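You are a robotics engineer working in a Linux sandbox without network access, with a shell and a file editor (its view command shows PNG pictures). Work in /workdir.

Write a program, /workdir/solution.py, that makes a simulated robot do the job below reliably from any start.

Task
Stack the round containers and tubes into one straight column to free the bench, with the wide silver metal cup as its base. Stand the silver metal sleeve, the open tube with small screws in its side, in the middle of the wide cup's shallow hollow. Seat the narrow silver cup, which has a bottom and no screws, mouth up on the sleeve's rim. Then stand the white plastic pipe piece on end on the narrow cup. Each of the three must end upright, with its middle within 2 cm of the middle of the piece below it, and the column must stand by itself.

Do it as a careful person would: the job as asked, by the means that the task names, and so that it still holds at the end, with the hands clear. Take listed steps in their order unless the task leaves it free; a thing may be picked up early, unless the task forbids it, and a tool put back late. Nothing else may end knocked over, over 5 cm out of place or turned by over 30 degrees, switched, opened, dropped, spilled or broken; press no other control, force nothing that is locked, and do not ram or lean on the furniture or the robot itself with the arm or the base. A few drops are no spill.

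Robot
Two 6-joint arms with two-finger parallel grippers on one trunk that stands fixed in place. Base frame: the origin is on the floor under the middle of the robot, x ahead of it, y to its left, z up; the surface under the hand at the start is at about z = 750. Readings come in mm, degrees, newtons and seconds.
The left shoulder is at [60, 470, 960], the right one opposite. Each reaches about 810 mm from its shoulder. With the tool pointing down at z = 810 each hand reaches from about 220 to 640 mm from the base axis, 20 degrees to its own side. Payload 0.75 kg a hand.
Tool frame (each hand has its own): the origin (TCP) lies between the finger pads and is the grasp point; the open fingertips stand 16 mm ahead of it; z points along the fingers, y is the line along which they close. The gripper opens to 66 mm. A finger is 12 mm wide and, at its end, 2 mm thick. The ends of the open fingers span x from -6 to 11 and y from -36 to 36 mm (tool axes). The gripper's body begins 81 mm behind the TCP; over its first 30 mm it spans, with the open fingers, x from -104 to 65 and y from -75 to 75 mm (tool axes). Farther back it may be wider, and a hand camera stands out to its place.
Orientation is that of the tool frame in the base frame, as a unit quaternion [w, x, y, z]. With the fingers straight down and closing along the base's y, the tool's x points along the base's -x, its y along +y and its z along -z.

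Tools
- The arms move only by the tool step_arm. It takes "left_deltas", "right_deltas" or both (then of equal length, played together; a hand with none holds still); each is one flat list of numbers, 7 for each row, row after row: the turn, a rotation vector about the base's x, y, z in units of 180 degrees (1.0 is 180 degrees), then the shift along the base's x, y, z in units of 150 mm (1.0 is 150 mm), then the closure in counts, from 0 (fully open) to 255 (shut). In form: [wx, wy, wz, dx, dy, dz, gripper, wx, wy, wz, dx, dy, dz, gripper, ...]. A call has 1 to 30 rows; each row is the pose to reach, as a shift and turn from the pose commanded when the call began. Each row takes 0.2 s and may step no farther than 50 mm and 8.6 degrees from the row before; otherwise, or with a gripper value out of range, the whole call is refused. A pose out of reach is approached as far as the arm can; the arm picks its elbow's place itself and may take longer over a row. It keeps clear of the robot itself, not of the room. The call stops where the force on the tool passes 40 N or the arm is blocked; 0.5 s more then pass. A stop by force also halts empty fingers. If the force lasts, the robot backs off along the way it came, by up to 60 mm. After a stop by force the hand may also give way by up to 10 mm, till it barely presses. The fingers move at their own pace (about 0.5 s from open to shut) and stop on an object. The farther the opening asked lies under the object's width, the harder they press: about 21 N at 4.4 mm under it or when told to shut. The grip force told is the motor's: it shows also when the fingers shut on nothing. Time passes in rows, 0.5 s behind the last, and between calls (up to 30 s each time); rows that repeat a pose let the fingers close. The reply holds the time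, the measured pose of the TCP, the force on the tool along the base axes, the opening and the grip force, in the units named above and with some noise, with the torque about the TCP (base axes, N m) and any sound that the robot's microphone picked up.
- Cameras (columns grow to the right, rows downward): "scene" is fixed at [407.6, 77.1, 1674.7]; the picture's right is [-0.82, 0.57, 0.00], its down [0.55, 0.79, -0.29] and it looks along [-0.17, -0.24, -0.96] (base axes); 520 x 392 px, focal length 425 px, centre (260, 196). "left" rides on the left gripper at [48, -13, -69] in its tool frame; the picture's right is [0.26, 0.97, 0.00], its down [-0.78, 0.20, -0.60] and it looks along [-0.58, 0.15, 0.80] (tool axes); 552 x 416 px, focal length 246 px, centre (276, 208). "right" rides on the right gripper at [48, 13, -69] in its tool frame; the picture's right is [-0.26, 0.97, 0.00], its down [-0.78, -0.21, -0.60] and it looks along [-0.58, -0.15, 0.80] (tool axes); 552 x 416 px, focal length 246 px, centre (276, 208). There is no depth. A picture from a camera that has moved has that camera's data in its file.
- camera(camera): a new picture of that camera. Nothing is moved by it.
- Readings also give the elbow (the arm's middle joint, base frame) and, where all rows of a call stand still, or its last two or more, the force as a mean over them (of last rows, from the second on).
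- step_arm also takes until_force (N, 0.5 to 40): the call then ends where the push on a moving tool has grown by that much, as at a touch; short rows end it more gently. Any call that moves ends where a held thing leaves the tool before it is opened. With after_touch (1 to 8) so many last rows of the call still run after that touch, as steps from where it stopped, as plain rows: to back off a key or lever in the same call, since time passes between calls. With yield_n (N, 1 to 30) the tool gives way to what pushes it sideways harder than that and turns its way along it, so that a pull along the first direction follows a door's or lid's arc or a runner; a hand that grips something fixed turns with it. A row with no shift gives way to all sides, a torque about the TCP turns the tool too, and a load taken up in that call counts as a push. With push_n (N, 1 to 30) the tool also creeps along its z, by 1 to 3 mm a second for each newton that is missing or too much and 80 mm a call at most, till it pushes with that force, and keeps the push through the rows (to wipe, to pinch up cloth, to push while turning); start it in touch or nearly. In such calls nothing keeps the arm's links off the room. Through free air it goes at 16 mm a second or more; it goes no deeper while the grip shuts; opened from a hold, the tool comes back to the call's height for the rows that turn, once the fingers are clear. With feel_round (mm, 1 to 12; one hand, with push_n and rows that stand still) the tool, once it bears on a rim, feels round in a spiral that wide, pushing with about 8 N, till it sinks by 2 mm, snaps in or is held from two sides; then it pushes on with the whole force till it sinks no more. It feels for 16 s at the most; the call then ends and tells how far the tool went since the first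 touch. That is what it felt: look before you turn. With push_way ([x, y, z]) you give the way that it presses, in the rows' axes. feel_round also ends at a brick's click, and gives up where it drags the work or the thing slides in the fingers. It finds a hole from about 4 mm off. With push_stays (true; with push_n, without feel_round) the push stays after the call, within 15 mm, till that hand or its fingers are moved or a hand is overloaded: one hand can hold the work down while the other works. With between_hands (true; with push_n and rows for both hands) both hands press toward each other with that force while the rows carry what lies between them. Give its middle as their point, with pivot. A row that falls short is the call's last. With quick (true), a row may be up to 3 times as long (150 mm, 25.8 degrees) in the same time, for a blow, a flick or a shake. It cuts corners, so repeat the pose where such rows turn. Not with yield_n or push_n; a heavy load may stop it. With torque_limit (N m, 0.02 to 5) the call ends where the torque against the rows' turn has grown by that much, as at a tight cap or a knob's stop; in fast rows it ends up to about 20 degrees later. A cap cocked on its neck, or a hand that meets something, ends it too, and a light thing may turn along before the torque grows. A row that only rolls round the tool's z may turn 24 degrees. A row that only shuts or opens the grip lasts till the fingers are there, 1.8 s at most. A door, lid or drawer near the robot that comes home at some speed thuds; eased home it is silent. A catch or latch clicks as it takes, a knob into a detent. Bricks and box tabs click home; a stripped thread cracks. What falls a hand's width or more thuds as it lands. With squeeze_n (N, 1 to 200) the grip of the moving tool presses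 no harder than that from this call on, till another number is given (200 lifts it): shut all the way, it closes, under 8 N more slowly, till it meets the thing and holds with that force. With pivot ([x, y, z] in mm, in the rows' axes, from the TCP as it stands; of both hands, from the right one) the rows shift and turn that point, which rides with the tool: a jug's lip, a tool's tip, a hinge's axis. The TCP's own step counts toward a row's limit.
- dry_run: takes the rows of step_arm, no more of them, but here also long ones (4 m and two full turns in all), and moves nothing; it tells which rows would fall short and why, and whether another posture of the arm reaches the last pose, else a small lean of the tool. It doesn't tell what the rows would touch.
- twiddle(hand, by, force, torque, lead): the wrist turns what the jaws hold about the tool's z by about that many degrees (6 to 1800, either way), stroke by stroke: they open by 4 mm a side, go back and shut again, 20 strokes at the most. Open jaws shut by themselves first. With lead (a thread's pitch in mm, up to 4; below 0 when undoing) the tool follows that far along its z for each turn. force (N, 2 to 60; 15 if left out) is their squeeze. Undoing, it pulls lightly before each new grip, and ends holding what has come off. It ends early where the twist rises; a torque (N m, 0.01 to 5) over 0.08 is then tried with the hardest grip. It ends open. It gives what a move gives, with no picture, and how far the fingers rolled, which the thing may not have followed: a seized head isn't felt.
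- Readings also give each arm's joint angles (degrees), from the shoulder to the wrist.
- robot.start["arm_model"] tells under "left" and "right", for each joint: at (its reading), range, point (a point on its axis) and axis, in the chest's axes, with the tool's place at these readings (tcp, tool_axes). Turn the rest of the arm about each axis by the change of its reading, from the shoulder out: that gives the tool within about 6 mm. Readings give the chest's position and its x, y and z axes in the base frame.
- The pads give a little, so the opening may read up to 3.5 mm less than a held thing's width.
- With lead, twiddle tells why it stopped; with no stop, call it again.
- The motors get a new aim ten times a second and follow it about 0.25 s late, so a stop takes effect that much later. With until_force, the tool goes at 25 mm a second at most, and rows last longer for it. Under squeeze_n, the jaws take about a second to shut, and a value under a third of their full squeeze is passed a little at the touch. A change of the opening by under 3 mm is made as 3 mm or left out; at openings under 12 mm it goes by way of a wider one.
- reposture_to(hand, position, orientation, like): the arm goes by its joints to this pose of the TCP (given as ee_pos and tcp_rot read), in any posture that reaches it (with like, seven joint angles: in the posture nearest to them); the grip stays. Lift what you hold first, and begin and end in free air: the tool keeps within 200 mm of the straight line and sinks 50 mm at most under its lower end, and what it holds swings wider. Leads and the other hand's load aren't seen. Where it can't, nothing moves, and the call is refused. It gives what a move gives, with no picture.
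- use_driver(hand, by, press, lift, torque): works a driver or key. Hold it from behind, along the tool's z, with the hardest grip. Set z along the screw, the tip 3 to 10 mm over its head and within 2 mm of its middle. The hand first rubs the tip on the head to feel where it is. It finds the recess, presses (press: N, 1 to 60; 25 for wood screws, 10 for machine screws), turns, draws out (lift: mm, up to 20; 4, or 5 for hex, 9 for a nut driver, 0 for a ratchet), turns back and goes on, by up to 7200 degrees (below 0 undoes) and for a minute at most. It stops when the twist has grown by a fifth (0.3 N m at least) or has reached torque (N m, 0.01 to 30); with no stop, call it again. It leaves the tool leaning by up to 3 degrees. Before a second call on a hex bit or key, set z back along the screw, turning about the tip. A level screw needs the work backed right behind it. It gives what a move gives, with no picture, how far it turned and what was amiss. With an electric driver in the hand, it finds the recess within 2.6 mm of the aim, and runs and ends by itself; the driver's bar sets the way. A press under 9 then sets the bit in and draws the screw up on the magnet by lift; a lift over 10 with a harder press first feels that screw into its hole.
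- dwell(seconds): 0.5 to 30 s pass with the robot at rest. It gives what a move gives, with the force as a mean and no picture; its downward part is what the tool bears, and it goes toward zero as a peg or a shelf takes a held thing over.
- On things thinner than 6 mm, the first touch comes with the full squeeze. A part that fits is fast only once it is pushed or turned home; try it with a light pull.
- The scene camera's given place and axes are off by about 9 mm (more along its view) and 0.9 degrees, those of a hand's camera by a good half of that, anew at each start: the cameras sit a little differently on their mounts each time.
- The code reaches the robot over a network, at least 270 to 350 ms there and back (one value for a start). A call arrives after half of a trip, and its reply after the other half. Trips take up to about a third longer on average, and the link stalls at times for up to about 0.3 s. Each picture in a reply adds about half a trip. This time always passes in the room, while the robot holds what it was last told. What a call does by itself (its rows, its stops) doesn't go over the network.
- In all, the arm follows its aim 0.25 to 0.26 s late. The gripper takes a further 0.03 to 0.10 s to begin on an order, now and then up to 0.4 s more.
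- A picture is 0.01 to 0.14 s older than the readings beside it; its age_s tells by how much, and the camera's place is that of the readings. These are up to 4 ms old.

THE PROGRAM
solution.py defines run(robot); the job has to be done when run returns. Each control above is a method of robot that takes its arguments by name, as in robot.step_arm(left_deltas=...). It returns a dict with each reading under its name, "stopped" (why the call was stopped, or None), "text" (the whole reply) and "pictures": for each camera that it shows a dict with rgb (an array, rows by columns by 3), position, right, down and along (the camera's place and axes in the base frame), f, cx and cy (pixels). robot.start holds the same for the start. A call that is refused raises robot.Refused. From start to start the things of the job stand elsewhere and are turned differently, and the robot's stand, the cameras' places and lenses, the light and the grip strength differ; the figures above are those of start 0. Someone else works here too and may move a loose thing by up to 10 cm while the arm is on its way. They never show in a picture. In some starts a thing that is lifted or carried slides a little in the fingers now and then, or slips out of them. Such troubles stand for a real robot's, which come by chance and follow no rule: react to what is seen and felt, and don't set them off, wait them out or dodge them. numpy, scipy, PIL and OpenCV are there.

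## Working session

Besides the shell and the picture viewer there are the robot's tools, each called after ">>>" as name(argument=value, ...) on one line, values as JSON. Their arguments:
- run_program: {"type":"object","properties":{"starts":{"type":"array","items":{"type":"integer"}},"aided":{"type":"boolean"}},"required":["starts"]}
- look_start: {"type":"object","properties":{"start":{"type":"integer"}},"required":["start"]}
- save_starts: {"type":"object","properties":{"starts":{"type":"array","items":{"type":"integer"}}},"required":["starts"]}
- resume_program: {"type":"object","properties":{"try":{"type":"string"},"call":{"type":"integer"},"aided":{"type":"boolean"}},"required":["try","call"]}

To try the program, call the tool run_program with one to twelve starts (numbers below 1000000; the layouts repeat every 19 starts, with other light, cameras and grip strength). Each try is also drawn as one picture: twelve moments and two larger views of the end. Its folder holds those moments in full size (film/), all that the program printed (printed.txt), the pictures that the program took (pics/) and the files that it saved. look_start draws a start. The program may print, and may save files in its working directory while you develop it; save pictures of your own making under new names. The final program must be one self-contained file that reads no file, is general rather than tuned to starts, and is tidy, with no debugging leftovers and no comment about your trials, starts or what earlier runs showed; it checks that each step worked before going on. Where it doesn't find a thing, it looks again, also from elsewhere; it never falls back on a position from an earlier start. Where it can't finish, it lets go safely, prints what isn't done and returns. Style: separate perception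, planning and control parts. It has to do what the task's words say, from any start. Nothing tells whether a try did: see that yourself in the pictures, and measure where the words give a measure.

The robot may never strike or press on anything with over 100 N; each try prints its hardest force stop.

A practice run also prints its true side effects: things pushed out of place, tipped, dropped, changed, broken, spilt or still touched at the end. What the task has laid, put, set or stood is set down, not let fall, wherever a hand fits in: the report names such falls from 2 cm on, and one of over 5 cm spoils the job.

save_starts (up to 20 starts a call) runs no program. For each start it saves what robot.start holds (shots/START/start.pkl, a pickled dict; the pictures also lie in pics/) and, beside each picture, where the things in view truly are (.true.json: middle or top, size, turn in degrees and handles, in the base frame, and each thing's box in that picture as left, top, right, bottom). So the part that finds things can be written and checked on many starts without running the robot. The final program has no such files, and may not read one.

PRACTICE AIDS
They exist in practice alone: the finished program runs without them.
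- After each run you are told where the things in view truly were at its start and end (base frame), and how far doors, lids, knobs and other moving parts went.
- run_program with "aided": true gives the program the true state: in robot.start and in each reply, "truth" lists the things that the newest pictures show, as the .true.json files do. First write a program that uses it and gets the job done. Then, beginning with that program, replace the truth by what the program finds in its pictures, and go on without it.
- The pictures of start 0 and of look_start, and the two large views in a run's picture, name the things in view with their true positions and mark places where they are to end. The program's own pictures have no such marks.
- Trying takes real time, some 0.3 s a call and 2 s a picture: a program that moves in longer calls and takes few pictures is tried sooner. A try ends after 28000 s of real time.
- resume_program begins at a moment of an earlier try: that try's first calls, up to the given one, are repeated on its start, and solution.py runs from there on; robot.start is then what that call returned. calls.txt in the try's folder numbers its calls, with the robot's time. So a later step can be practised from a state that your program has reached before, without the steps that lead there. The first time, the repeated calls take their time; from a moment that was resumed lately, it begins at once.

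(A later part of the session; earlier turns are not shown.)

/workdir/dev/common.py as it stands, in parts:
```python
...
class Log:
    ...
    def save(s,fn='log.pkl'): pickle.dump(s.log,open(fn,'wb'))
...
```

>>> run_program(starts=[1,2,6,8,9,10,11,12,13,15,16,17], aided=true)

```text
start 1: the program ran to its end; ended at 1337 s after 469 calls; force stops 7, the hardest at 40 N; side effects: none; picture: runs/020_start1/film.png
truly, at the start (base frame, mm): metal sleeve middle [392.0, -281.0, 781.0], turned -166.0 degrees; wide metal cup middle [401.0, -62.0, 783.0], turned 145.0 degrees; narrow metal cup middle [464.0, 145.0, 776.0], turned -173.0 degrees; pipe offcut middle [329.0, 115.0, 787.0], turned 43.0 degrees; front set screw middle [383.0, -247.0, 790.0], turned to 0.0 degrees (shut 0.0, open 360.0); rough brush middle [596.0, -319.0, 911.0], turned 60.0 degrees; trimmed brush middle [586.0, -134.0, 869.0], turned 21.0 degrees; rough brush middle [594.0, -320.0, 865.0], turned 10.0 degrees; trimmed brush middle [585.0, -135.0, 835.0], turned -16.0 degrees; rough brush middle [592.0, -321.0, 819.0], turned -40.0 degrees; trimmed brush middle [586.0, -137.0, 801.0], turned -53.0 degrees; trimmed brush middle [585.0, -138.0, 767.0], turned -90.0 degrees; rough brush middle [589.0, -322.0, 773.0], turned -90.0 degrees
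truly, at the end (base frame, mm): metal sleeve middle [439.0, -202.0, 781.0], turned -91.0 degrees; wide metal cup middle [401.0, -62.0, 783.0], turned 145.0 degrees; narrow metal cup middle [302.0, -50.0, 776.0], turned 160.0 degrees; pipe offcut middle [329.0, 115.0, 787.0], turned 43.0 degrees; rough brush middle [597.0, -275.0, 911.0], turned 53.0 degrees; rough brush middle [589.0, -281.0, 865.0], turned 0.0 degrees; rough brush middle [589.0, -301.0, 819.0], turned -51.0 degrees; cardboard sheet middle [520.0, 473.0, 752.0], turned -90.0 degrees; fibre wad middle [543.0, -563.0, 754.0]; rough brush middle [594.0, -313.0, 773.0], turned -101.0 degrees
truly, parts that move: front set screw turns from 0 (shut) to 360 (open) degrees: 0 at the start, 0 to 0 on the way, 0 at the end; rear set screw turns from 0 (shut) to 360 (open) degrees: 0 at the start, 0 to 0 on the way, 0 at the end; clamp screw turns from 0 (shut) to 180 (open) degrees: 180 at the start, 180 to 180 on the way, 180 at the end; trimmer head slides from -6 (shut) to 10 (open) mm: -0 at the start, -0 to -0 on the way, -0 at the end; tare key slides from 0 (shut) to 2 (open) mm: -0 at the start, -0 to -0 on the way, -0 at the end
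[12] TRUTH moved metal sleeve [392.0, -281.0, 781.0] [432.0, -223.0, 781.0] tilt 0
Looking again: the sleeve is not where it was.
Looking again: the right arm was stopped (stopped in row 9 (right hand): the held thing left the tool; the commanded pose is now t
Looking again: the right arm was stopped (stopped in row 17 (right hand): the held thing left the tool; the commanded pose is now 
Looking again: the sleeve is not where it was.
Looking again: the sleeve is not where it was.
Looking again: the sleeve is not where it was.
Looking again: the wide cup is not where it was.
Looking again: the sleeve is not where it was.
Looking again: the sleeve is not where it was.
Looking again: the sleeve is not where it was.
Looking again: the sleeve is not where it was.
Looking again: the sleeve is not where it was.
Looking again: the sleeve is not where it was.
Looking again: no hand can take the sleeve where it is.
Looking again: the sleeve is not where it was.
Looking again: the right arm was stopped (stopped in row 4 (right hand): the force on the tool passed its limit at 40 N (the readi
Looking again: the right arm was stopped (stopped in row 5 (right hand): the force on the tool passed its limit at 40 N (the readi
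Looking again: the right arm was stopped (stopped in row 6 (right hand): the force on the tool passed its limit at 40 N (the readi
Looking again: the right arm was stopped (stopped in row 4 (right hand): the force on the tool passed its limit at 40 N (the readi
Looking again: the right arm was stopped (stopped in row 2 (right hand): the force on the tool passed its limit at 40 N (the readi
Looking again: the right arm was stopped (stopped in row 3 (right hand): the force on the tool passed its limit at 40 N (the readi
Looking again: the right arm was stopped (stopped in row 3 (right hand): the force on the tool passed its limit at 40 N (the readi
Not done: the sleeve does not stand in the middle of the wide cup.
Not done: the narrow cup does not stand in the middle of the sleeve.
Not done: the pipe piece does not stand in the middle of the narrow cup.
calls 469 clock 1336.6 cpu 469

start 2: the program ran to its end; ended at 426 s after 155 calls; force stops 0; side effects: none; picture: runs/020_start2/film.png
truly, at the start (base frame, mm): metal sleeve middle [331.0, -159.0, 781.0], turned -176.0 degrees; wide metal cup middle [471.0, 69.0, 783.0], turned 176.0 degrees; narrow metal cup middle [414.0, 185.0, 776.0], turned -89.0 degrees; pipe offcut middle [321.0, 46.0, 787.0], turned 24.0 degrees; front set screw middle [328.0, -124.0, 790.0], turned to 0.0 degrees (shut 0.0, open 360.0); trimmed brush middle [586.0, -134.0, 869.0], turned 21.0 degrees; trimmed brush middle [585.0, -135.0, 835.0], turned -16.0 degrees; trimmed brush middle [586.0, -137.0, 801.0], turned -53.0 degrees; rough brush middle [596.0, -319.0, 911.0], turned 60.0 degrees; rough brush middle [594.0, -320.0, 865.0], turned 10.0 degrees; trimmed brush middle [585.0, -138.0, 767.0],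 turned -90.0 degrees; rough brush middle [592.0, -321.0, 819.0], turned -40.0 degrees; rough brush middle [589.0, -322.0, 773.0], turned -90.0 degrees
truly, at the end (base frame, mm): metal sleeve middle [331.0, -159.0, 781.0], turned -176.0 degrees; wide metal cup middle [471.0, 69.0, 783.0], turned 176.0 degrees; narrow metal cup middle [414.0, 185.0, 776.0], turned -89.0 degrees; pipe offcut middle [321.0, 46.0, 787.0], turned 24.0 degrees; rear set screw middle [334.0, -194.0, 790.0], turned to 0.0 degrees (shut 0.0, open 360.0); rough brush middle [596.0, -319.0, 911.0], turned 60.0 degrees; rough brush middle [594.0, -320.0, 865.0], turned 10.0 degrees; cardboard sheet middle [520.0, 473.0, 752.0], turned -90.0 degrees; rough brush middle [592.0, -321.0, 819.0], turned -40.0 degrees
truly, parts that move: front set screw turns from 0 (shut) to 360 (open) degrees: 0 at the start, 0 to 0 on the way, 0 at the end; rear set screw turns from 0 (shut) to 360 (open) degrees: 0 at the start, 0 to 0 on the way, 0 at the end; clamp screw turns from 0 (shut) to 180 (open) degrees: 180 at the start, 180 to 180 on the way, 180 at the end
Looking again: the sleeve is not where it was.
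Looking again: the sleeve is not where it was.
Looking again: the sleeve is not where it was.
Looking again: the sleeve is not where it was.
Looking again: the sleeve is not where it was.
Looking again: the sleeve is not where it was.
Looking again: the sleeve is not where it was.
Looking again: the sleeve is not where it was.
Looking again: the sleeve is not where it was.
Looking again: the sleeve is not where it was.
Looking again: the sleeve is not where it was.
Looking again: the sleeve is not where it was.
Looking again: the sleeve is not where it was.
Looking again: no hand can take the sleeve where it is.
Looking again: no hand can take the sleeve where it is.
Looking again: no hand can take the sleeve where it is.
Not done: the sleeve does not stand in the middle of the wide cup.
Not done: the narrow cup does not stand in the middle of the sleeve.
Not done: the pipe piece does not stand in the middle of the narrow cup.
calls 155 clock 426.3 cpu 102

start 6: the program ran to its end; ended at 133 s after 68 calls; force stops 0; side effects: none; picture: runs/020_start6/film.png
truly, at the start (base frame, mm): metal sleeve middle [449.0, -161.0, 781.0], turned 140.0 degrees; wide metal cup middle [480.0, -50.0, 783.0], turned -90.0 degrees; narrow metal cup middle [484.0, 66.0, 776.0], turned 109.0 degrees; pipe offcut middle [396.0, 78.0, 787.0], turned -29.0 degrees; rear set screw middle [426.0, -188.0, 790.0], turned to 0.0 degrees (shut 0.0, open 360.0); trimmed brush middle [636.0, -184.0, 869.0], turned 21.0 degrees; trimmed brush middle [635.0, -185.0, 835.0], turned -16.0 degrees
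truly, at the end (base frame, mm): metal sleeve middle [481.0, -51.0, 817.0], turned 148.0 degrees; wide metal cup middle [480.0, -50.0, 783.0], turned -90.0 degrees; narrow metal cup middle [470.0, 60.0, 776.0], turned 100.0 degrees; pipe offcut middle [396.0, 78.0, 787.0], turned -29.0 degrees; rough brush middle [646.0, -369.0, 911.0], turned 60.0 degrees; rough brush middle [644.0, -370.0, 865.0], turned 10.0 degrees; cardboard sheet middle [570.0, 423.0, 752.0], turned -90.0 degrees; rear set screw middle [463.0, -80.0, 826.0], turned to 0.0 degrees (shut 0.0, open 360.0)
truly, parts that move: rear set screw turns from 0 (shut) to 360 (open) degrees: 0 at the start, 0 to 0 on the way, 0 at the end; front set screw turns from 0 (shut) to 360 (open) degrees: 0 at the start, 0 to 0 on the way, 0 at the end
Looking again: the left arm was stopped (stopped in row 10 (left hand): the held thing left the tool; the commanded pose is now th
Looking again: no hand can take the narrow cup where it is.
Looking again: no hand can take the narrow cup where it is.
Looking again: no hand can take the narrow cup where it is.
Looking again: no hand can take the narrow cup where it is.
The sleeve stands 2 mm from the middle of the wide cup.
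Not done: the narrow cup does not stand in the middle of the sleeve.
Not done: the pipe piece does not stand in the middle of the narrow cup.
calls 68 clock 132.4 cpu 29

start 8: the program ran to its end; ended at 384 s after 140 calls; force stops 8, the hardest at 52 N; side effects: sleeve tipped; sleeve was dropped, not set down; picture: runs/020_start8/film.png
truly, at the start (base frame, mm): metal sleeve middle [381.0, -64.0, 781.0], turned -132.0 degrees; wide metal cup middle [249.0, -40.0, 783.0], turned -129.0 degrees; narrow metal cup middle [399.0, 146.0, 776.0], turned 24.0 degrees; pipe offcut middle [413.0, 46.0, 787.0], turned 44.0 degrees; rear set screw middle [407.0, -88.0, 790.0], turned to 0.0 degrees (shut 0.0, open 360.0); front set screw middle [355.0, -41.0, 790.0], turned to 0.0 degrees (shut 0.0, open 360.0); trimmed brush middle [536.0, -134.0, 869.0], turned 21.0 degrees; trimmed brush middle [535.0, -135.0, 835.0], turned -16.0 degrees; rough brush middle [546.0, -319.0, 911.0], turned 60.0 degrees; trimmed brush middle [536.0, -137.0, 801.0], turned -53.0 degrees; rough brush middle [544.0, -320.0, 865.0], turned 10.0 degrees; trimmed brush middle [535.0, -138.0, 767.0], turned -90.0 degrees; rough brush middle [542.0, -321.0, 819.0], turned -40.0 degrees; rough brush middle [539.0, -322.0, 773.0], turned -90.0 degrees; packing strip middle [649.0, -71.0, 758.0], turned -90.0 degrees; small spanner middle [600.0, 318.0, 752.0], turned -89.0 degrees
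truly, at the end (base frame, mm): metal sleeve middle [320.0, -4.0, 778.0], turned -79.0 degrees; wide metal cup middle [249.0, -40.0, 783.0], turned -129.0 degrees; narrow metal cup middle [399.0, 146.0, 776.0], turned 24.0 degrees; pipe offcut middle [413.0, 46.0, 787.0], turned 44.0 degrees; rough brush middle [546.0, -319.0, 911.0], turned 60.0 degrees; rough brush middle [544.0, -320.0, 865.0], turned 10.0 degrees; rough brush middle [542.0, -321.0, 819.0], turned -40.0 degrees; cardboard sheet middle [470.0, 473.0, 752.0], turned -90.0 degrees; rough brush middle [539.0, -322.0, 773.0], turned -90.0 degrees; fibre wad middle [493.0, -563.0, 754.0]; fibre wad middle [531.0, -522.0, 755.0]; trimmed brush middle [536.0, -134.0, 869.0], turned 21.0 degrees; fibre wad middle [483.0, -612.0, 754.0]; trimmed brush middle [535.0, -135.0, 835.0], turned -16.0 degrees; matted fibre clump middle [530.0, -583.0, 761.0], turned -90.0 degrees
truly, parts that move: rear set screw turns from 0 (shut) to 360 (open) degrees: 0 at the start, 0 to 0.5 on the way, 0.5 at the end; front set screw turns from 0 (shut) to 360 (open) degrees: 0 at the start, 0 to 0 on the way, 0 at the end; clamp screw turns from 0 (shut) to 180 (open) degrees: 180 at the start, 180 to 180 on the way, 180 at the end; tare key slides from 0 (shut) to 2 (open) mm: -0 at the start, -0 to -0 on the way, -0 at the end; sanding drum turns from 0 (shut) to 360 (open) degrees: -0 at the start, -0 to -0 on the way, -0 at the end; trimmer head slides from -6 (shut) to 10 (open) mm: -0 at the start, -0 to -0 on the way, -0 at the end
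Looking again: the right arm was stopped (stopped in row 13 (right hand): the held thing left the tool; the commanded pose is now 
Looking again: the sleeve is not where it was.
Looking again: no hand can take the sleeve where it is.
Looking again: the sleeve is not where it was.
Looking again: the sleeve is not where it was.
Looking again: the sleeve is not where it was.
Looking again: the sleeve is not where it was.
Looking again: the right arm was stopped (stopped in row 29 (right hand): the force on the tool passed its limit at 40 N (the read
Looking again: no hand can take the sleeve where it is.
Looking again: the right arm was stopped (stopped in row 17 (right hand): the force on the tool passed its limit at 48 N (the read
Looking again: the right arm was stopped (stopped in row 4 (right hand): the force on the tool passed its limit at 47 N (the readi
Looking again: the right arm was stopped (stopped in row 4 (right hand): the force on the tool passed its limit at 52 N (the readi
Looking again: the right arm was stopped (stopped in row 4 (right hand): the force on the tool passed its limit at 46 N (the readi
Looking again: the right arm was stopped (stopped in row 4 (right hand): the force on the tool passed its limit at 48 N (the readi
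Looking again: the right arm was stopped (stopped in row 4 (right hand): the force on the tool passed its limit at 48 N (the readi
Looking again: the right arm was stopped (stopped in row 4 (right hand): the force on the tool passed its limit at 52 N (the readi
Not done: the sleeve does not stand in the middle of the wide cup.
Not done: the narrow cup does not stand in the middle of the sleeve.
Not done: the pipe piece does not stand in the middle of the narrow cup.
calls 140 clock 384.2 cpu 157

start 9: the program ran to its end; ended at 849 s after 477 calls; force stops 0; side effects: none; picture: runs/020_start9/film.png
truly, at the start (base frame, mm): metal sleeve middle [431.0, -188.0, 781.0], turned 18.0 degrees; wide metal cup middle [497.0, -16.0, 783.0], turned 76.0 degrees; narrow metal cup middle [334.0, 160.0, 776.0], turned -108.0 degrees; pipe offcut middle [393.0, -48.0, 787.0], turned -2.0 degrees; rear set screw middle [420.0, -154.0, 790.0], turned to 0.0 degrees (shut 0.0, open 360.0); trimmed brush middle [636.0, -184.0, 869.0], turned 21.0 degrees; trimmed brush middle [635.0, -185.0, 835.0], turned -16.0 degrees; rough brush middle [646.0, -369.0, 911.0], turned 60.0 degrees; trimmed brush middle [636.0, -187.0, 801.0], turned -53.0 degrees; rough brush middle [644.0, -370.0, 865.0], turned 10.0 degrees
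truly, at the end (base frame, mm): metal sleeve middle [498.0, -16.0, 817.0], turned -23.0 degrees; wide metal cup middle [497.0, -16.0, 783.0], turned 76.0 degrees; narrow metal cup middle [498.0, -17.0, 874.0], turned -135.0 degrees; pipe offcut middle [498.0, -16.0, 891.0], turned 3.0 degrees; rough brush middle [646.0, -369.0, 911.0], turned 60.0 degrees; rough brush middle [644.0, -370.0, 865.0], turned 10.0 degrees; cardboard sheet middle [570.0, 423.0, 752.0], turned -90.0 degrees
truly, parts that move: rear set screw turns from 0 (shut) to 360 (open) degrees: 0 at the start, 0 to 0 on the way, 0 at the end; front set screw turns from 0 (shut) to 360 (open) degrees: 0 at the start, 0 to 0 on the way, 0 at the end; clamp screw turns from 0 (shut) to 180 (open) degrees: 180 at the start, 180 to 180 on the way, 180 at the end
Looking again: the pipe piece is not where it was.
Looking again: the pipe piece is not where it was.
Looking again: the pipe piece is not where it was.
Looking again: the pipe piece is not where it was.
Looking again: the pipe piece is not where it was.
Looking again: the pipe piece is not where it was.
Looking again: the pipe piece is not where it was.
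Looking again: the pipe piece is not where it was.
Looking again: the pipe piece is not where it was.
Looking again: the pipe piece is not where it was.
Looking again: the pipe piece is not where it was.
Looking again: the pipe piece is not where it was.
Looking again: the pipe piece is not where it was.
Looking again: the pipe piece is not where it was.
Looking again: the pipe piece is not where it was.
Looking again: the pipe piece is not where it was.
Looking again: the pipe piece is not where it was.
Looking again: the pipe piece is not where it was.
The sleeve stands 1 mm from the middle of the wide cup.
The narrow cup stands 1 mm from the middle of the sleeve.
The pipe piece stands 0 mm from the middle of the narrow cup.
calls 477 clock 848.4 cpu 143

start 10: the program ran to its end; ended at 250 s after 130 calls; force stops 0; side effects: none; picture: runs/020_start10/film.png
truly, at the start (base frame, mm): metal sleeve middle [347.0, -286.0, 781.0], turned 118.0 degrees; wide metal cup middle [454.0, 35.0, 783.0], turned 165.0 degrees; narrow metal cup middle [300.0, 138.0, 776.0], turned 82.0 degrees; pipe offcut middle [341.0, -39.0, 787.0], turned -70.0 degrees; rear set screw middle [316.0, -303.0, 790.0], turned to 0.0 degrees (shut 0.0, open 360.0); trimmed brush middle [586.0, -184.0, 869.0], turned 21.0 degrees; rough brush middle [596.0, -369.0, 911.0], turned 60.0 degrees; trimmed brush middle [585.0, -185.0, 835.0], turned -16.0 degrees; rough brush middle [594.0, -370.0, 865.0], turned 10.0 degrees; trimmed brush middle [586.0, -187.0, 801.0], turned -53.0 degrees; rough brush middle [592.0, -371.0, 819.0], turned -40.0 degrees; trimmed brush middle [585.0, -188.0, 767.0], turned -90.0 degrees; rough brush middle [589.0, -372.0, 773.0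], turned -90.0 degrees
truly, at the end (base frame, mm): metal sleeve middle [456.0, 36.0, 817.0], turned 176.0 degrees; wide metal cup middle [454.0, 35.0, 783.0], turned 165.0 degrees; narrow metal cup middle [456.0, 34.0, 874.0], turned 62.0 degrees; pipe offcut middle [456.0, 33.0, 891.0], turned -70.0 degrees; rough brush middle [596.0, -369.0, 911.0], turned 60.0 degrees; rough brush middle [594.0, -370.0, 865.0], turned 10.0 degrees; cardboard sheet middle [520.0, 423.0, 752.0], turned -90.0 degrees; rough brush middle [592.0, -371.0, 819.0], turned -40.0 degrees; trimmed brush middle [586.0, -184.0, 869.0], turned 21.0 degrees
truly, parts that move: rear set screw turns from 0 (shut) to 360 (open) degrees: 0 at the start, 0 to 0 on the way, 0 at the end; clamp screw turns from 0 (shut) to 180 (open) degrees: 180 at the start, 180 to 180 on the way, 180 at the end; front set screw turns from 0 (shut) to 360 (open) degrees: 0 at the start, 0 to 0 on the way, 0 at the end
[9] TRUTH moved metal sleeve [347.0, -286.0, 781.0] [400.0, -289.0, 781.0] tilt 0
Looking again: the sleeve is not where it was.
[122] TRUTH moved narrow metal cup [453.0, 37.0, 874.0] [456.0, 33.0, 874.0] tilt 0
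The sleeve stands 2 mm from the middle of the wide cup.
The narrow cup stands 2 mm from the middle of the sleeve.
The pipe piece stands 1 mm from the middle of the narrow cup.
calls 130 clock 249.4 cpu 38

start 11: the program ran to its end; ended at 192 s after 105 calls; force stops 0; side effects: none; picture: runs/020_start11/film.png
truly, at the start (base frame, mm): metal sleeve middle [482.0, -231.0, 781.0], turned -79.0 degrees; wide metal cup middle [490.0, -73.0, 783.0], turned -1.0 degrees; narrow metal cup middle [408.0, 69.0, 776.0], turned 38.0 degrees; pipe offcut middle [372.0, -114.0, 787.0], turned 63.0 degrees; front set screw middle [447.0, -238.0, 790.0], turned to 0.0 degrees (shut 0.0, open 360.0); trimmed brush middle [636.0, -234.0, 869.0], turned 21.0 degrees; trimmed brush middle [635.0, -235.0, 835.0], turned -16.0 degrees; rough brush middle [646.0, -419.0, 911.0], turned 60.0 degrees; trimmed brush middle [636.0, -237.0, 801.0], turned -53.0 degrees; rough brush middle [644.0, -420.0, 865.0], turned 10.0 degrees; trimmed brush middle [635.0, -238.0, 767.0], turned -90.0 degrees; rough brush middle [642.0, -421.0, 819.0], turned -40.0 degrees; rough brush middle [639.0, -422.0, 773.0], turned -90.0 degrees; packing strip middle [749.0, -171.0, 758.0], turned -90.0 degrees
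truly, at the end (base frame, mm): metal sleeve middle [490.0, -73.0, 817.0], turned -68.0 degrees; wide metal cup middle [490.0, -73.0, 783.0], turned -1.0 degrees; narrow metal cup middle [489.0, -73.0, 874.0], turned 18.0 degrees; pipe offcut middle [489.0, -72.0, 891.0], turned 91.0 degrees; rough brush middle [646.0, -419.0, 911.0], turned 60.0 degrees; rough brush middle [644.0, -420.0, 865.0], turned 10.0 degrees; cardboard sheet middle [570.0, 373.0, 752.0], turned -90.0 degrees; front set screw middle [457.0, -86.0, 826.0], turned to 0.0 degrees (shut 0.0, open 360.0)
truly, parts that move: front set screw turns from 0 (shut) to 360 (open) degrees: 0 at the start, 0 to 0 on the way, 0 at the end; rear set screw turns from 0 (shut) to 360 (open) degrees: 0 at the start, 0 to 0 on the way, 0 at the end
The sleeve stands 0 mm from the middle of the wide cup.
The narrow cup stands 0 mm from the middle of the sleeve.
The pipe piece stands 1 mm from the middle of the narrow cup.
calls 105 clock 192.2 cpu 27

start 12: the program ran to its end; ended at 231 s after 130 calls; force stops 0; side effects: none; picture: runs/020_start12/film.png
truly, at the start (base frame, mm): metal sleeve middle [348.0, -179.0, 781.0], turned -148.0 degrees; wide metal cup middle [336.0, -17.0, 783.0], turned -21.0 degrees; narrow metal cup middle [473.0, 26.0, 776.0], turned 113.0 degrees; pipe offcut middle [358.0, 108.0, 787.0], turned 143.0 degrees; front set screw middle [329.0, -149.0, 790.0], turned to 0.0 degrees (shut 0.0, open 360.0); trimmed brush middle [586.0, -134.0, 869.0], turned 21.0 degrees; trimmed brush middle [585.0, -135.0, 835.0], turned -16.0 degrees; rough brush middle [596.0, -319.0, 911.0], turned 60.0 degrees; trimmed brush middle [586.0, -137.0, 801.0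], turned -53.0 degrees; rough brush middle [594.0, -320.0, 865.0], turned 10.0 degrees
truly, at the end (base frame, mm): metal sleeve middle [338.0, -17.0, 817.0], turned 176.0 degrees; wide metal cup middle [336.0, -17.0, 783.0], turned -21.0 degrees; narrow metal cup middle [339.0, -19.0, 874.0], turned 110.0 degrees; pipe offcut middle [339.0, -20.0, 891.0], turned 143.0 degrees; rough brush middle [596.0, -319.0, 911.0], turned 60.0 degrees; cardboard sheet middle [520.0, 473.0, 752.0], turned -90.0 degrees; rough brush middle [594.0, -320.0, 865.0], turned 10.0 degrees; rough brush middle [592.0, -321.0, 819.0], turned -40.0 degrees
truly, parts that move: front set screw turns from 0 (shut) to 360 (open) degrees: 0 at the start, 0 to 0 on the way, 0 at the end; clamp screw turns from 0 (shut) to 180 (open) degrees: 180 at the start, 180 to 180 on the way, 180 at the end; rear set screw turns from 0 (shut) to 360 (open) degrees: 0 at the start, 0 to 0 on the way, 0 at the end
The sleeve stands 2 mm from the middle of the wide cup.
The narrow cup stands 2 mm from the middle of the sleeve.
The pipe piece stands 0 mm from the middle of the narrow cup.
calls 130 clock 230.9 cpu 28

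start 13: the program ran to its end; ended at 199 s after 111 calls; force stops 0; side effects: none; picture: runs/020_start13/film.png
truly, at the start (base frame, mm): metal sleeve middle [289.0, -230.0, 781.0], turned 145.0 degrees; wide metal cup middle [382.0, -120.0, 783.0], turned -169.0 degrees; narrow metal cup middle [312.0, 108.0, 776.0], turned -137.0 degrees; pipe offcut middle [351.0, 6.0, 787.0], turned 13.0 degrees; front set screw middle [309.0, -201.0, 790.0], turned to 0.0 degrees (shut 0.0, open 360.0); trimmed brush middle [586.0, -234.0, 869.0], turned 21.0 degrees; rough brush middle [596.0, -419.0, 911.0], turned 60.0 degrees; trimmed brush middle [585.0, -235.0, 835.0], turned -16.0 degrees; rough brush middle [594.0, -420.0, 865.0], turned 10.0 degrees; trimmed brush middle [586.0, -237.0, 801.0], turned -53.0 degrees; rough brush middle [592.0, -421.0, 819.0], turned -40.0 degrees; trimmed brush middle [585.0, -238.0, 767.0], turned -90.0 degrees; rough brush middle [589.0, -422.0, 773.0], turned -90.0 degrees; packing strip middle [699.0, -171.0, 758.0], turned -90.0 degrees
truly, at the end (base frame, mm): metal sleeve middle [382.0, -120.0, 817.0], turned 146.0 degrees; wide metal cup middle [382.0, -120.0, 783.0], turned -169.0 degrees; narrow metal cup middle [383.0, -121.0, 874.0], turned -146.0 degrees; pipe offcut middle [383.0, -120.0, 891.0], turned 31.0 degrees; rear set screw middle [363.0, -149.0, 826.0], turned to 0.0 degrees (shut 0.0, open 360.0); rough brush middle [596.0, -419.0, 911.0], turned 60.0 degrees; rough brush middle [594.0, -420.0, 865.0], turned 10.0 degrees; cardboard sheet middle [520.0, 373.0, 752.0], turned -90.0 degrees; front set screw middle [402.0, -91.0, 826.0], turned to 0.0 degrees (shut 0.0,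 open 360.0); rough brush middle [592.0, -421.0, 819.0], turned -40.0 degrees; trimmed brush middle [586.0, -234.0, 869.0], turned 21.0 degrees; trimmed brush middle [585.0, -235.0, 835.0], turned -16.0 degrees; rough brush middle [589.0, -422.0, 773.0], turned -90.0 degrees
truly, parts that move: front set screw turns from 0 (shut) to 360 (open) degrees: 0 at the start, 0 to 0 on the way, 0 at the end; rear set screw turns from 0 (shut) to 360 (open) degrees: 0 at the start, 0 to 0 on the way, 0 at the end; clamp screw turns from 0 (shut) to 180 (open) degrees: 180 at the start, 180 to 180 on the way, 180 at the end
The sleeve stands 0 mm from the middle of the wide cup.
The narrow cup stands 1 mm from the middle of the sleeve.
The pipe piece stands 0 mm from the middle of the narrow cup.
calls 111 clock 198.7 cpu 27

start 15: the program ran to its end; ended at 219 s after 110 calls; force stops 0; side effects: none; picture: runs/020_start15/film.png
truly, at the start (base frame, mm): metal sleeve middle [290.0, -211.0, 781.0], turned 167.0 degrees; wide metal cup middle [447.0, -95.0, 783.0], turned -23.0 degrees; narrow metal cup middle [473.0, 75.0, 776.0], turned -61.0 degrees; pipe offcut middle [324.0, 55.0, 787.0], turned 128.0 degrees; front set screw middle [298.0, -177.0, 790.0], turned to 0.0 degrees (shut 0.0, open 360.0); trimmed brush middle [586.0, -184.0, 869.0], turned 21.0 degrees; trimmed brush middle [585.0, -185.0, 835.0], turned -16.0 degrees; trimmed brush middle [586.0, -187.0, 801.0], turned -53.0 degrees; rough brush middle [596.0, -369.0, 911.0], turned 60.0 degrees; rough brush middle [594.0, -370.0, 865.0], turned 10.0 degrees; trimmed brush middle [585.0, -188.0, 767.0], turned -90.0 degrees; rough brush middle [592.0, -371.0, 819.0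], turned -40.0 degrees; rough brush middle [589.0, -372.0, 773.0], turned -90.0 degrees
truly, at the end (base frame, mm): metal sleeve middle [449.0, -95.0, 817.0], turned 162.0 degrees; wide metal cup middle [447.0, -95.0, 783.0], turned -23.0 degrees; narrow metal cup middle [450.0, -96.0, 874.0], turned -43.0 degrees; pipe offcut middle [450.0, -96.0, 891.0], turned 109.0 degrees; rough brush middle [596.0, -369.0, 911.0], turned 60.0 degrees; rough brush middle [594.0, -370.0, 865.0], turned 10.0 degrees; cardboard sheet middle [520.0, 423.0, 752.0], turned -90.0 degrees; rough brush middle [592.0, -371.0, 819.0], turned -40.0 degrees; trimmed brush middle [586.0, -184.0, 869.0], turned 21.0 degrees; rough brush middle [589.0, -372.0, 773.0], turned -90.0 degrees
truly, parts that move: front set screw turns from 0 (shut) to 360 (open) degrees: 0 at the start, 0 to 0 on the way, 0 at the end; rear set screw turns from 0 (shut) to 360 (open) degrees: 0 at the start, 0 to 0 on the way, 0 at the end; clamp screw turns from 0 (shut) to 180 (open) degrees: 180 at the start, 180 to 180 on the way, 180 at the end
The sleeve stands 2 mm from the middle of the wide cup.
The narrow cup stands 3 mm from the middle of the sleeve.
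The pipe piece stands 1 mm from the middle of the narrow cup.
calls 110 clock 219.1 cpu 27

start 16: the program ran to its end; ended at 467 s after 247 calls; force stops 0; side effects: none; picture: runs/020_start16/film.png
truly, at the start (base frame, mm): metal sleeve middle [384.0, -198.0, 781.0], turned -6.0 degrees; wide metal cup middle [456.0, -99.0, 783.0], turned 169.0 degrees; narrow metal cup middle [394.0, 191.0, 776.0], turned -54.0 degrees; pipe offcut middle [294.0, 212.0, 787.0], turned 28.0 degrees; trimmed brush middle [586.0, -134.0, 869.0], turned 21.0 degrees; trimmed brush middle [585.0, -135.0, 835.0], turned -16.0 degrees; trimmed brush middle [586.0, -137.0, 801.0], turned -53.0 degrees; trimmed brush middle [585.0, -138.0, 767.0], turned -90.0 degrees; rough brush middle [596.0, -319.0, 911.0], turned 60.0 degrees; cardboard sheet middle [520.0, 473.0, 752.0], turned -90.0 degrees; small spanner middle [649.0, 318.0, 752.0], turned -89.0 degrees; rough brush middle [594.0, -320.0, 865.0], turned 10.0 degrees
truly, at the end (base frame, mm): metal sleeve middle [458.0, -99.0, 817.0], turned -36.0 degrees; wide metal cup middle [456.0, -99.0, 783.0], turned 169.0 degrees; narrow metal cup middle [460.0, -99.0, 874.0], turned -91.0 degrees; pipe offcut middle [461.0, -99.0, 891.0], turned -53.0 degrees; rough brush middle [596.0, -319.0, 911.0], turned 60.0 degrees; rough brush middle [594.0, -320.0, 865.0], turned 10.0 degrees; front set screw middle [437.0, -127.0, 826.0], turned to 0.0 degrees (shut 0.0, open 360.0); cardboard sheet middle [520.0, 473.0, 752.0], turned -90.0 degrees; rough brush middle [592.0, -321.0, 819.0], turned -40.0 degrees
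truly, parts that move: front set screw turns from 0 (shut) to 360 (open) degrees: 0 at the start, 0 to 0 on the way, 0 at the end; rear set screw turns from 0 (shut) to 360 (open) degrees: 0 at the start, 0 to 0 on the way, 0 at the end; clamp screw turns from 0 (shut) to 180 (open) degrees: 180 at the start, 180 to 180 on the way, 180 at the end
[9] TRUTH moved metal sleeve [384.0, -198.0, 781.0] [368.0, -245.0, 781.0] tilt 0
[10] TRUTH moved metal sleeve [368.0, -245.0, 781.0] [355.0, -280.0, 781.0] tilt 0
Looking again: the sleeve is not where it was.
Looking again: the right arm was stopped (stopped in row 9 (right hand): the held thing left the tool; the commanded pose is now t
Looking again: no steady way to take the pipe piece was found.
The sleeve stands 2 mm from the middle of the wide cup.
The narrow cup stands 1 mm from the middle of the sleeve.
The pipe piece stands 1 mm from the middle of the narrow cup.
calls 247 clock 467.0 cpu 69

start 17: the program ran to its end; ended at 412 s after 226 calls; force stops 0; side effects: none; picture: runs/020_start17/film.png
truly, at the start (base frame, mm): metal sleeve middle [334.0, -92.0, 781.0], turned -128.0 degrees; wide metal cup middle [447.0, -27.0, 783.0], turned 172.0 degrees; narrow metal cup middle [472.0, 83.0, 776.0], turned -37.0 degrees; pipe offcut middle [375.0, 156.0, 787.0], turned -45.0 degrees; rear set screw middle [362.0, -114.0, 790.0], turned to 0.0 degrees (shut 0.0, open 360.0); front set screw middle [306.0, -70.0, 790.0], turned to 0.0 degrees (shut 0.0, open 360.0); trimmed brush middle [586.0, -184.0, 869.0], turned 21.0 degrees; trimmed brush middle [585.0, -185.0, 835.0], turned -16.0 degrees; trimmed brush middle [586.0, -187.0, 801.0], turned -53.0 degrees; trimmed brush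 middle [585.0, -188.0, 767.0], turned -90.0 degrees; rough brush middle [596.0, -369.0, 911.0], turned 60.0 degrees; rough brush middle [594.0, -370.0, 865.0], turned 10.0 degrees; rough brush middle [592.0, -371.0, 819.0], turned -40.0 degrees; packing strip middle [699.0, -121.0, 758.0], turned -90.0 degrees; rough brush middle [589.0, -372.0, 773.0], turned -90.0 degrees; cardboard sheet middle [520.0, 423.0, 752.0], turned -90.0 degrees
truly, at the end (base frame, mm): metal sleeve middle [447.0, -26.0, 817.0], turned -93.0 degrees; wide metal cup middle [447.0, -27.0, 783.0], turned 172.0 degrees; narrow metal cup middle [448.0, -27.0, 874.0], turned -75.0 degrees; pipe offcut middle [449.0, -28.0, 891.0], turned -72.0 degrees; rough brush middle [596.0, -369.0, 911.0], turned 60.0 degrees; rough brush middle [594.0, -370.0, 865.0], turned 10.0 degrees; cardboard sheet middle [520.0, 423.0, 752.0], turned -90.0 degrees; rough brush middle [592.0, -371.0, 819.0], turned -40.0 degrees; trimmed brush middle [586.0, -184.0, 869.0], turned 21.0 degrees; rough brush middle [589.0, -372.0, 773.0], turned -90.0 degrees
truly, parts that move: rear set screw turns from 0 (shut) to 360 (open) degrees: 0 at the start, 0 to 0 on the way, 0 at the end; front set screw turns from 0 (shut) to 360 (open) degrees: 0 at the start, 0 to 0 on the way, 0 at the end; clamp screw turns from 0 (shut) to 180 (open) degrees: 180 at the start, 180 to 180 on the way, 180 at the end
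Looking again: the pipe piece is not where it was.
Looking again: the pipe piece is not where it was.
Looking again: the pipe piece is not where it was.
Looking again: the pipe piece is not where it was.
Looking again: the pipe piece is not where it was.
Looking again: the pipe piece could not be centred over the column.
The sleeve stands 0 mm from the middle of the wide cup.
The narrow cup stands 1 mm from the middle of the sleeve.
The pipe piece stands 1 mm from the middle of the narrow cup.
calls 226 clock 412.1 cpu 56
```

```bash
cd /workdir && sed -n 1,60p runs/020_start2/log.txt | cut -c1-190
```

```text
   [1] identify pipe piece d=850 [329.46  33.05 832.45] [-0.01  0.01  1.  ] m1.17 b1.06 seen1.00 ('off', array([  8.92, -13.21,   7.96]))
   [1] identify sleeve d=879 [ 341.32 -171.73  826.29] [-0.01 -0.    1.  ] m1.09 b0.82 seen1.00 ('off', array([ 10.73, -12.62,  14.29]))
   [1] identify narrow cup d=865 [422.77 171.96 812.61] [ 0.03 -0.03  1.  ] m1.06 b0.78 seen1.00 ('off', array([  8.01, -12.18,  10.63]))
   [1] identify wide cup d=843 [480.01  56.88 820.62] [0. 0. 1.] m0.92 b0.75 seen1.00 ('off', array([  8.89, -12.19,   4.62]))
   [4] identify pipe piece d=256 [408.34 144.84 824.17] [-0.02  0.02  1.  ] m0.97 b0.57 seen0.79 ('off', array([87.94, 97.96, -0.31]))
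   [4] identify wide cup d=257 [478.32  56.69 812.32] [-0.01  0.06  1.  ] m0.68 b0.62 seen1.00 ('off', array([  7.66, -14.14,  -3.63]))
      absorb pipe piece False [ 79.2  111.91  -1.01] [-1.36 -0.94] chi2 66.4 -> [329.46  33.05 825.  ]
      absorb wide cup True [-1.81 -0.1  -4.  ] [-3.19 -0.56] chi2 2.0 -> [480.51  68.09 816.18]
   [6] identify pipe piece d=351 [335.73  49.08 832.99] [-0.02 -0.02  1.  ] m0.90 b0.69 seen1.00 ('off', array([15.51,  3.7 ,  8.5 ]))
   [6] identify sleeve d=254 [ 345.39 -155.21  815.76] [-0. -0.  1.] m0.97 b0.61 seen1.00 ('off', array([14.49,  3.86,  3.76]))
   [6] identify narrow cup d=549 [447.49 212.81 803.4 ] [0.01 0.   1.  ] m0.89 b0.48 seen1.00 ('off', array([33.1 , 27.74,  1.4 ]))
      absorb pipe piece True [ 6.32 16.03  7.64] [ 0.93 -1.18] chi2 2.5 -> [329.18  45.6  824.9 ]
      absorb sleeve True [-0.05 12.97 -1.8 ] [-0.59  0.67] chi2 3.7 -> [ 341.59 -160.89  811.93]
      absorb narrow cup True [19.03 36.16 -9.08] [-0.93  1.45] chi2 19.6 -> [436.49 192.87 802.67]
right 40.0 77.37989682277788 False 5.780516900651985 1.6231562043547265 4.440761161231455
   [8] identify narrow cup d=191 [ 328.09 -141.98  798.24] [0.04 0.03 1.  ] m0.98 b0.60 seen1.00 ('off', array([ -86.85, -327.77,   -3.73]))
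      absorb narrow cup False [-114.94 -334.87  -11.08] [-1.92  2.5 ] chi2 6702.2 -> [436.49 192.87 802.67]
      absorb narrow cup True [-0.    0.11 -4.53] [-1.73  2.08] chi2 7.9 -> [ 338.94 -136.37  804.67]
   [11] identify wide cup d=484 [470.73  71.36 822.33] [ 0.   -0.02  1.  ] m0.92 b0.64 seen1.00 ('off', array([-0.27,  3.02,  6.34]))
   [11] identify narrow cup d=584 [414.47 193.25 808.03] [-0.   -0.02  1.  ] m0.74 b0.60 seen1.00 ('off', array([0.54, 8.76, 6.04]))
   [11] identify sleeve d=255 [ 333.43 -153.09  813.17] [0.01 0.01 1.  ] m0.98 b0.64 seen1.00 ('off', array([2.18, 5.69, 1.17]))
      absorb wide cup True [-8.69  3.21  3.67] [ 1.16 -0.01] chi2 9.2 -> [479.15  69.07 817.55]
      absorb narrow cup False [ 86.63 339.59  -7.09] [ 2.95 -0.08] chi2 6491.8 -> [ 340.84 -138.2   803.55]
      absorb sleeve True [ 3.19 -1.72 -2.46] [-0.8   0.55] chi2 6.7 -> [ 336.67 -157.5   812.86]
Looking again: the sleeve is not where it was.
   [12] identify narrow cup d=862 [423.18 171.64 815.49] [ 0.02 -0.04  1.  ] m0.87 b0.79 seen1.00 ('off', array([  8.58, -12.28,  13.52]))
   [14] identify pipe piece d=257 [411.05 157.39 832.56] [ 0.   -0.03  1.  ] m0.98 b0.47 seen0.61 ('off', array([ 90.04, 112.33,   8.07]))
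   [14] identify wide cup d=260 [480.96  67.76 818.02] [-0.01 -0.02  1.  ] m0.76 b0.53 seen1.00 ('off', array([10.38, -0.5 ,  2.03]))
      absorb pipe piece False [ 72.91 105.54   3.26] [ 1.45 -0.02] chi2 1484.8 -> [337.93  50.62 825.86]
      absorb wide cup True [ 1.06 -1.64  1.16] [ 1.27 -0.73] chi2 6.8 -> [479.56  69.04 816.73]
   [16] identify narrow cup d=524 [435.81 193.43 806.38] [-0.02 -0.03  1.  ] m0.94 b0.58 seen1.00 ('off', array([22.27,  9.17,  4.39]))
   [16] identify sleeve d=255 [ 342.51 -156.8   812.68] [ 0.01 -0.    1.  ] m0.97 b0.65 seen1.00 ('off', array([11.17,  2.23,  0.68]))
      absorb narrow cup True [12.64 21.81  3.63] [ 1.64 -0.99] chi2 9.0 -> [432.91 190.15 801.95]
      absorb sleeve True [ 4.74 -1.03 -1.56] [-0.31  0.79] chi2 6.7 -> [ 339.88 -158.02  811.79]
right 45.0 78.11379689224077 False 6.7945158028725965 1.6755160819145565 5.485746026643681
   [18] identify narrow cup d=194 [ 344.17 -139.34  801.26] [-0.    0.02  1.  ] m0.69 b0.60 seen1.00 ('off', array([ -69.72, -324.77,   -0.74]))
      absorb narrow cup False [ -97.59 -307.12   -6.07] [-1.05  0.21] chi2 8061.4 -> [431.64 191.5  801.79]
      absorb narrow cup True [ 0.    0.   -0.53] [-0.94 -0.25] chi2 3.1 -> [ 344.42 -138.65  801.99]
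   [21] identify wide cup d=492 [480.46  66.73 817.88] [-0.   -0.01  1.  ] m0.95 b0.60 seen1.00 ('off', array([ 9.61, -1.78,  1.88]))
   [21] identify narrow cup d=284 [ 346.69 -131.57  794.62] [0.01 0.02 1.  ] m0.99 b0.59 seen1.00 ('off', array([ -67.56, -317.14,   -7.37]))
      absorb wide cup True [-1.51 -1.99  1.89] [ 0.85 -0.27] chi2 2.8 -> [481.78  68.65 816.04]
      absorb narrow cup False [ 2.3   6.94 -7.91] [-1.37  0.59] chi2 50.9 -> [ 344.46 -138.85  802.04]
      absorb narrow cup False [ 0.07 -0.34 -7.92] [-1.37  0.59] chi2 48.6 -> [ 346.69 -131.57  802.04]
Looking again: the sleeve is not where it was.
   [22] identify sleeve d=878 [ 341.54 -171.39  827.27] [-0.01  0.    1.  ] m1.12 b0.91 seen1.00 ('off', array([ 10.96, -12.39,  15.28]))
   [22] identify narrow cup d=862 [423.13 171.67 815.31] [ 0.03 -0.04  1.  ] m0.87 b0.80 seen1.00 ('off', array([  8.44, -12.27,  13.34]))
   [24] identify pipe piece d=260 [410.62 157.14 830.78] [ 0.   -0.02  1.  ] m0.97 b0.49 seen0.61 ('off', array([ 89.57, 111.98,   6.29]))
      absorb pipe piece False [ 73.01 102.86   0.66] [1.37 0.12] chi2 1542.6 -> [337.45  51.69 825.04]
   [24] fit wide cup d=262 slack 5.2 top [481.99  69.92 815.13] shift [ 0.21  1.27 -0.91] axis [-0.1  -0.17 57.3 ] m0.56 b0.69 seen1.00
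      absorb wide cup True [ 0.21  1.27 -0.91] [ 0.17 -0.1 ] chi2 0.7 -> [482.01  68.74 816.08]
   [26] identify pipe piece d=350 [332.56  46.22 826.66] [-0.01 -0.01  1.  ] m0.89 b0.66 seen1.00 ('off', array([11.79,  0.6 ,  2.16]))
   [26] identify wide cup d=471 [484.14  68.88 817.19] [0.01 0.   1.  ] m0.99 b0.54 seen0.83 ('off', array([12.79, -0.26,  1.19]))
   [26] identify narrow cup d=521 [430.18 188.26 803.11] [-0.01 -0.02  1.  ] m0.95 b0.59 seen1.00 ('off', array([16.49,  3.77,  1.12]))
   [26] identify sleeve d=256 [ 342.59 -157.52  810.64] [0.02 0.   1.  ] m0.96 b0.64 seen1.00 ('off', array([11.09,  1.37, -1.36]))
      absorb pipe piece True [-4.83 -5.52  1.58] [ 0.58 -0.34] chi2 6.2 -> [335.67  49.47 824.97]
      absorb wide cup True [2.53 0.07 1.13] [-0.27  0.61] chi2 4.8 -> [483.04  68.11 815.18]
      absorb narrow cup True [ 6.18 15.96  0.05] [ 1.05 -0.58] chi2 4.0 -> [428.9  186.32 801.03]
      absorb sleeve True [ 1.18 12.84 -1.73] [-0.33  1.  ] chi2 6.0 -> [ 341.16 -159.5   810.67]
right 45.0 77.84737242662631 False 6.8017390339421615 1.6231562043547265 4.513303962913513
   [28] identify narrow cup d=192 [ 345.59 -140.4   801.66] [0.   0.01 1.  ] m0.89 b0.63 seen1.00 ('off', array([ -68.49, -325.67,   -0.34]))
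```

```bash
cd /workdir && cat dev/mont.py; python - <<'EOF'
import sys; sys.path.insert(0,'dev')
from PIL import Image
ims=[Image.open(f'runs/020_start2/ov_{n:03d}.jpg') for n in (4,6,8,11)]
W,H=ims[0].size; m=Image.new('RGB',(2*W,2*H))
for i,im in enumerate(ims): m.paste(im,(i%2*W,i//2*H))
m.save('dev/m.png')
EOF
cat > dev/ov.py <<'EOF'
import sys
from PIL import Image
ims=[Image.open(f'/workdir/runs/{sys.argv[1]}/ov_{int(n):03d}.jpg') for n in sys.argv[2:]]
W,H=ims[0].size; c=min(len(ims),2 if len(ims)<=4 else 3); m=Image.new('RGB',(c*W,-(-len(ims)//c)*H))
for i,im in enumerate(ims): m.paste(im,(i%c*W,i//c*H))
m.save('/workdir/dev/m.png')
EOF
```

```text
import sys, glob, numpy as np, cv2
from PIL import Image
def mont(ims,fn,cols=3,scale=1.0):
    h=max(i.shape[0] for i in ims); w=max(i.shape[1] for i in ims)
    ims=[cv2.copyMakeBorder(np.ascontiguousarray(i),0,h-i.shape[0],0,w-i.shape[1],cv2.BORDER_CONSTANT) for i in ims]
    while len(ims)%cols: ims.append(ims[0]*0)
    m=np.vstack([np.hstack(ims[i:i+cols]) for i in range(0,len(ims),cols)])
    if scale!=1: m=cv2.resize(m,None,fx=scale,fy=scale,interpolation=cv2.INTER_AREA if scale<1 else cv2.INTER_CUBIC)
    Image.fromarray(m).save(fn)
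if __name__=='__main__':
    mont([np.array(Image.open(f).convert('RGB')) for f in sys.argv[4:]],sys.argv[1],int(sys.argv[2]),float(sys.argv[3]))
```

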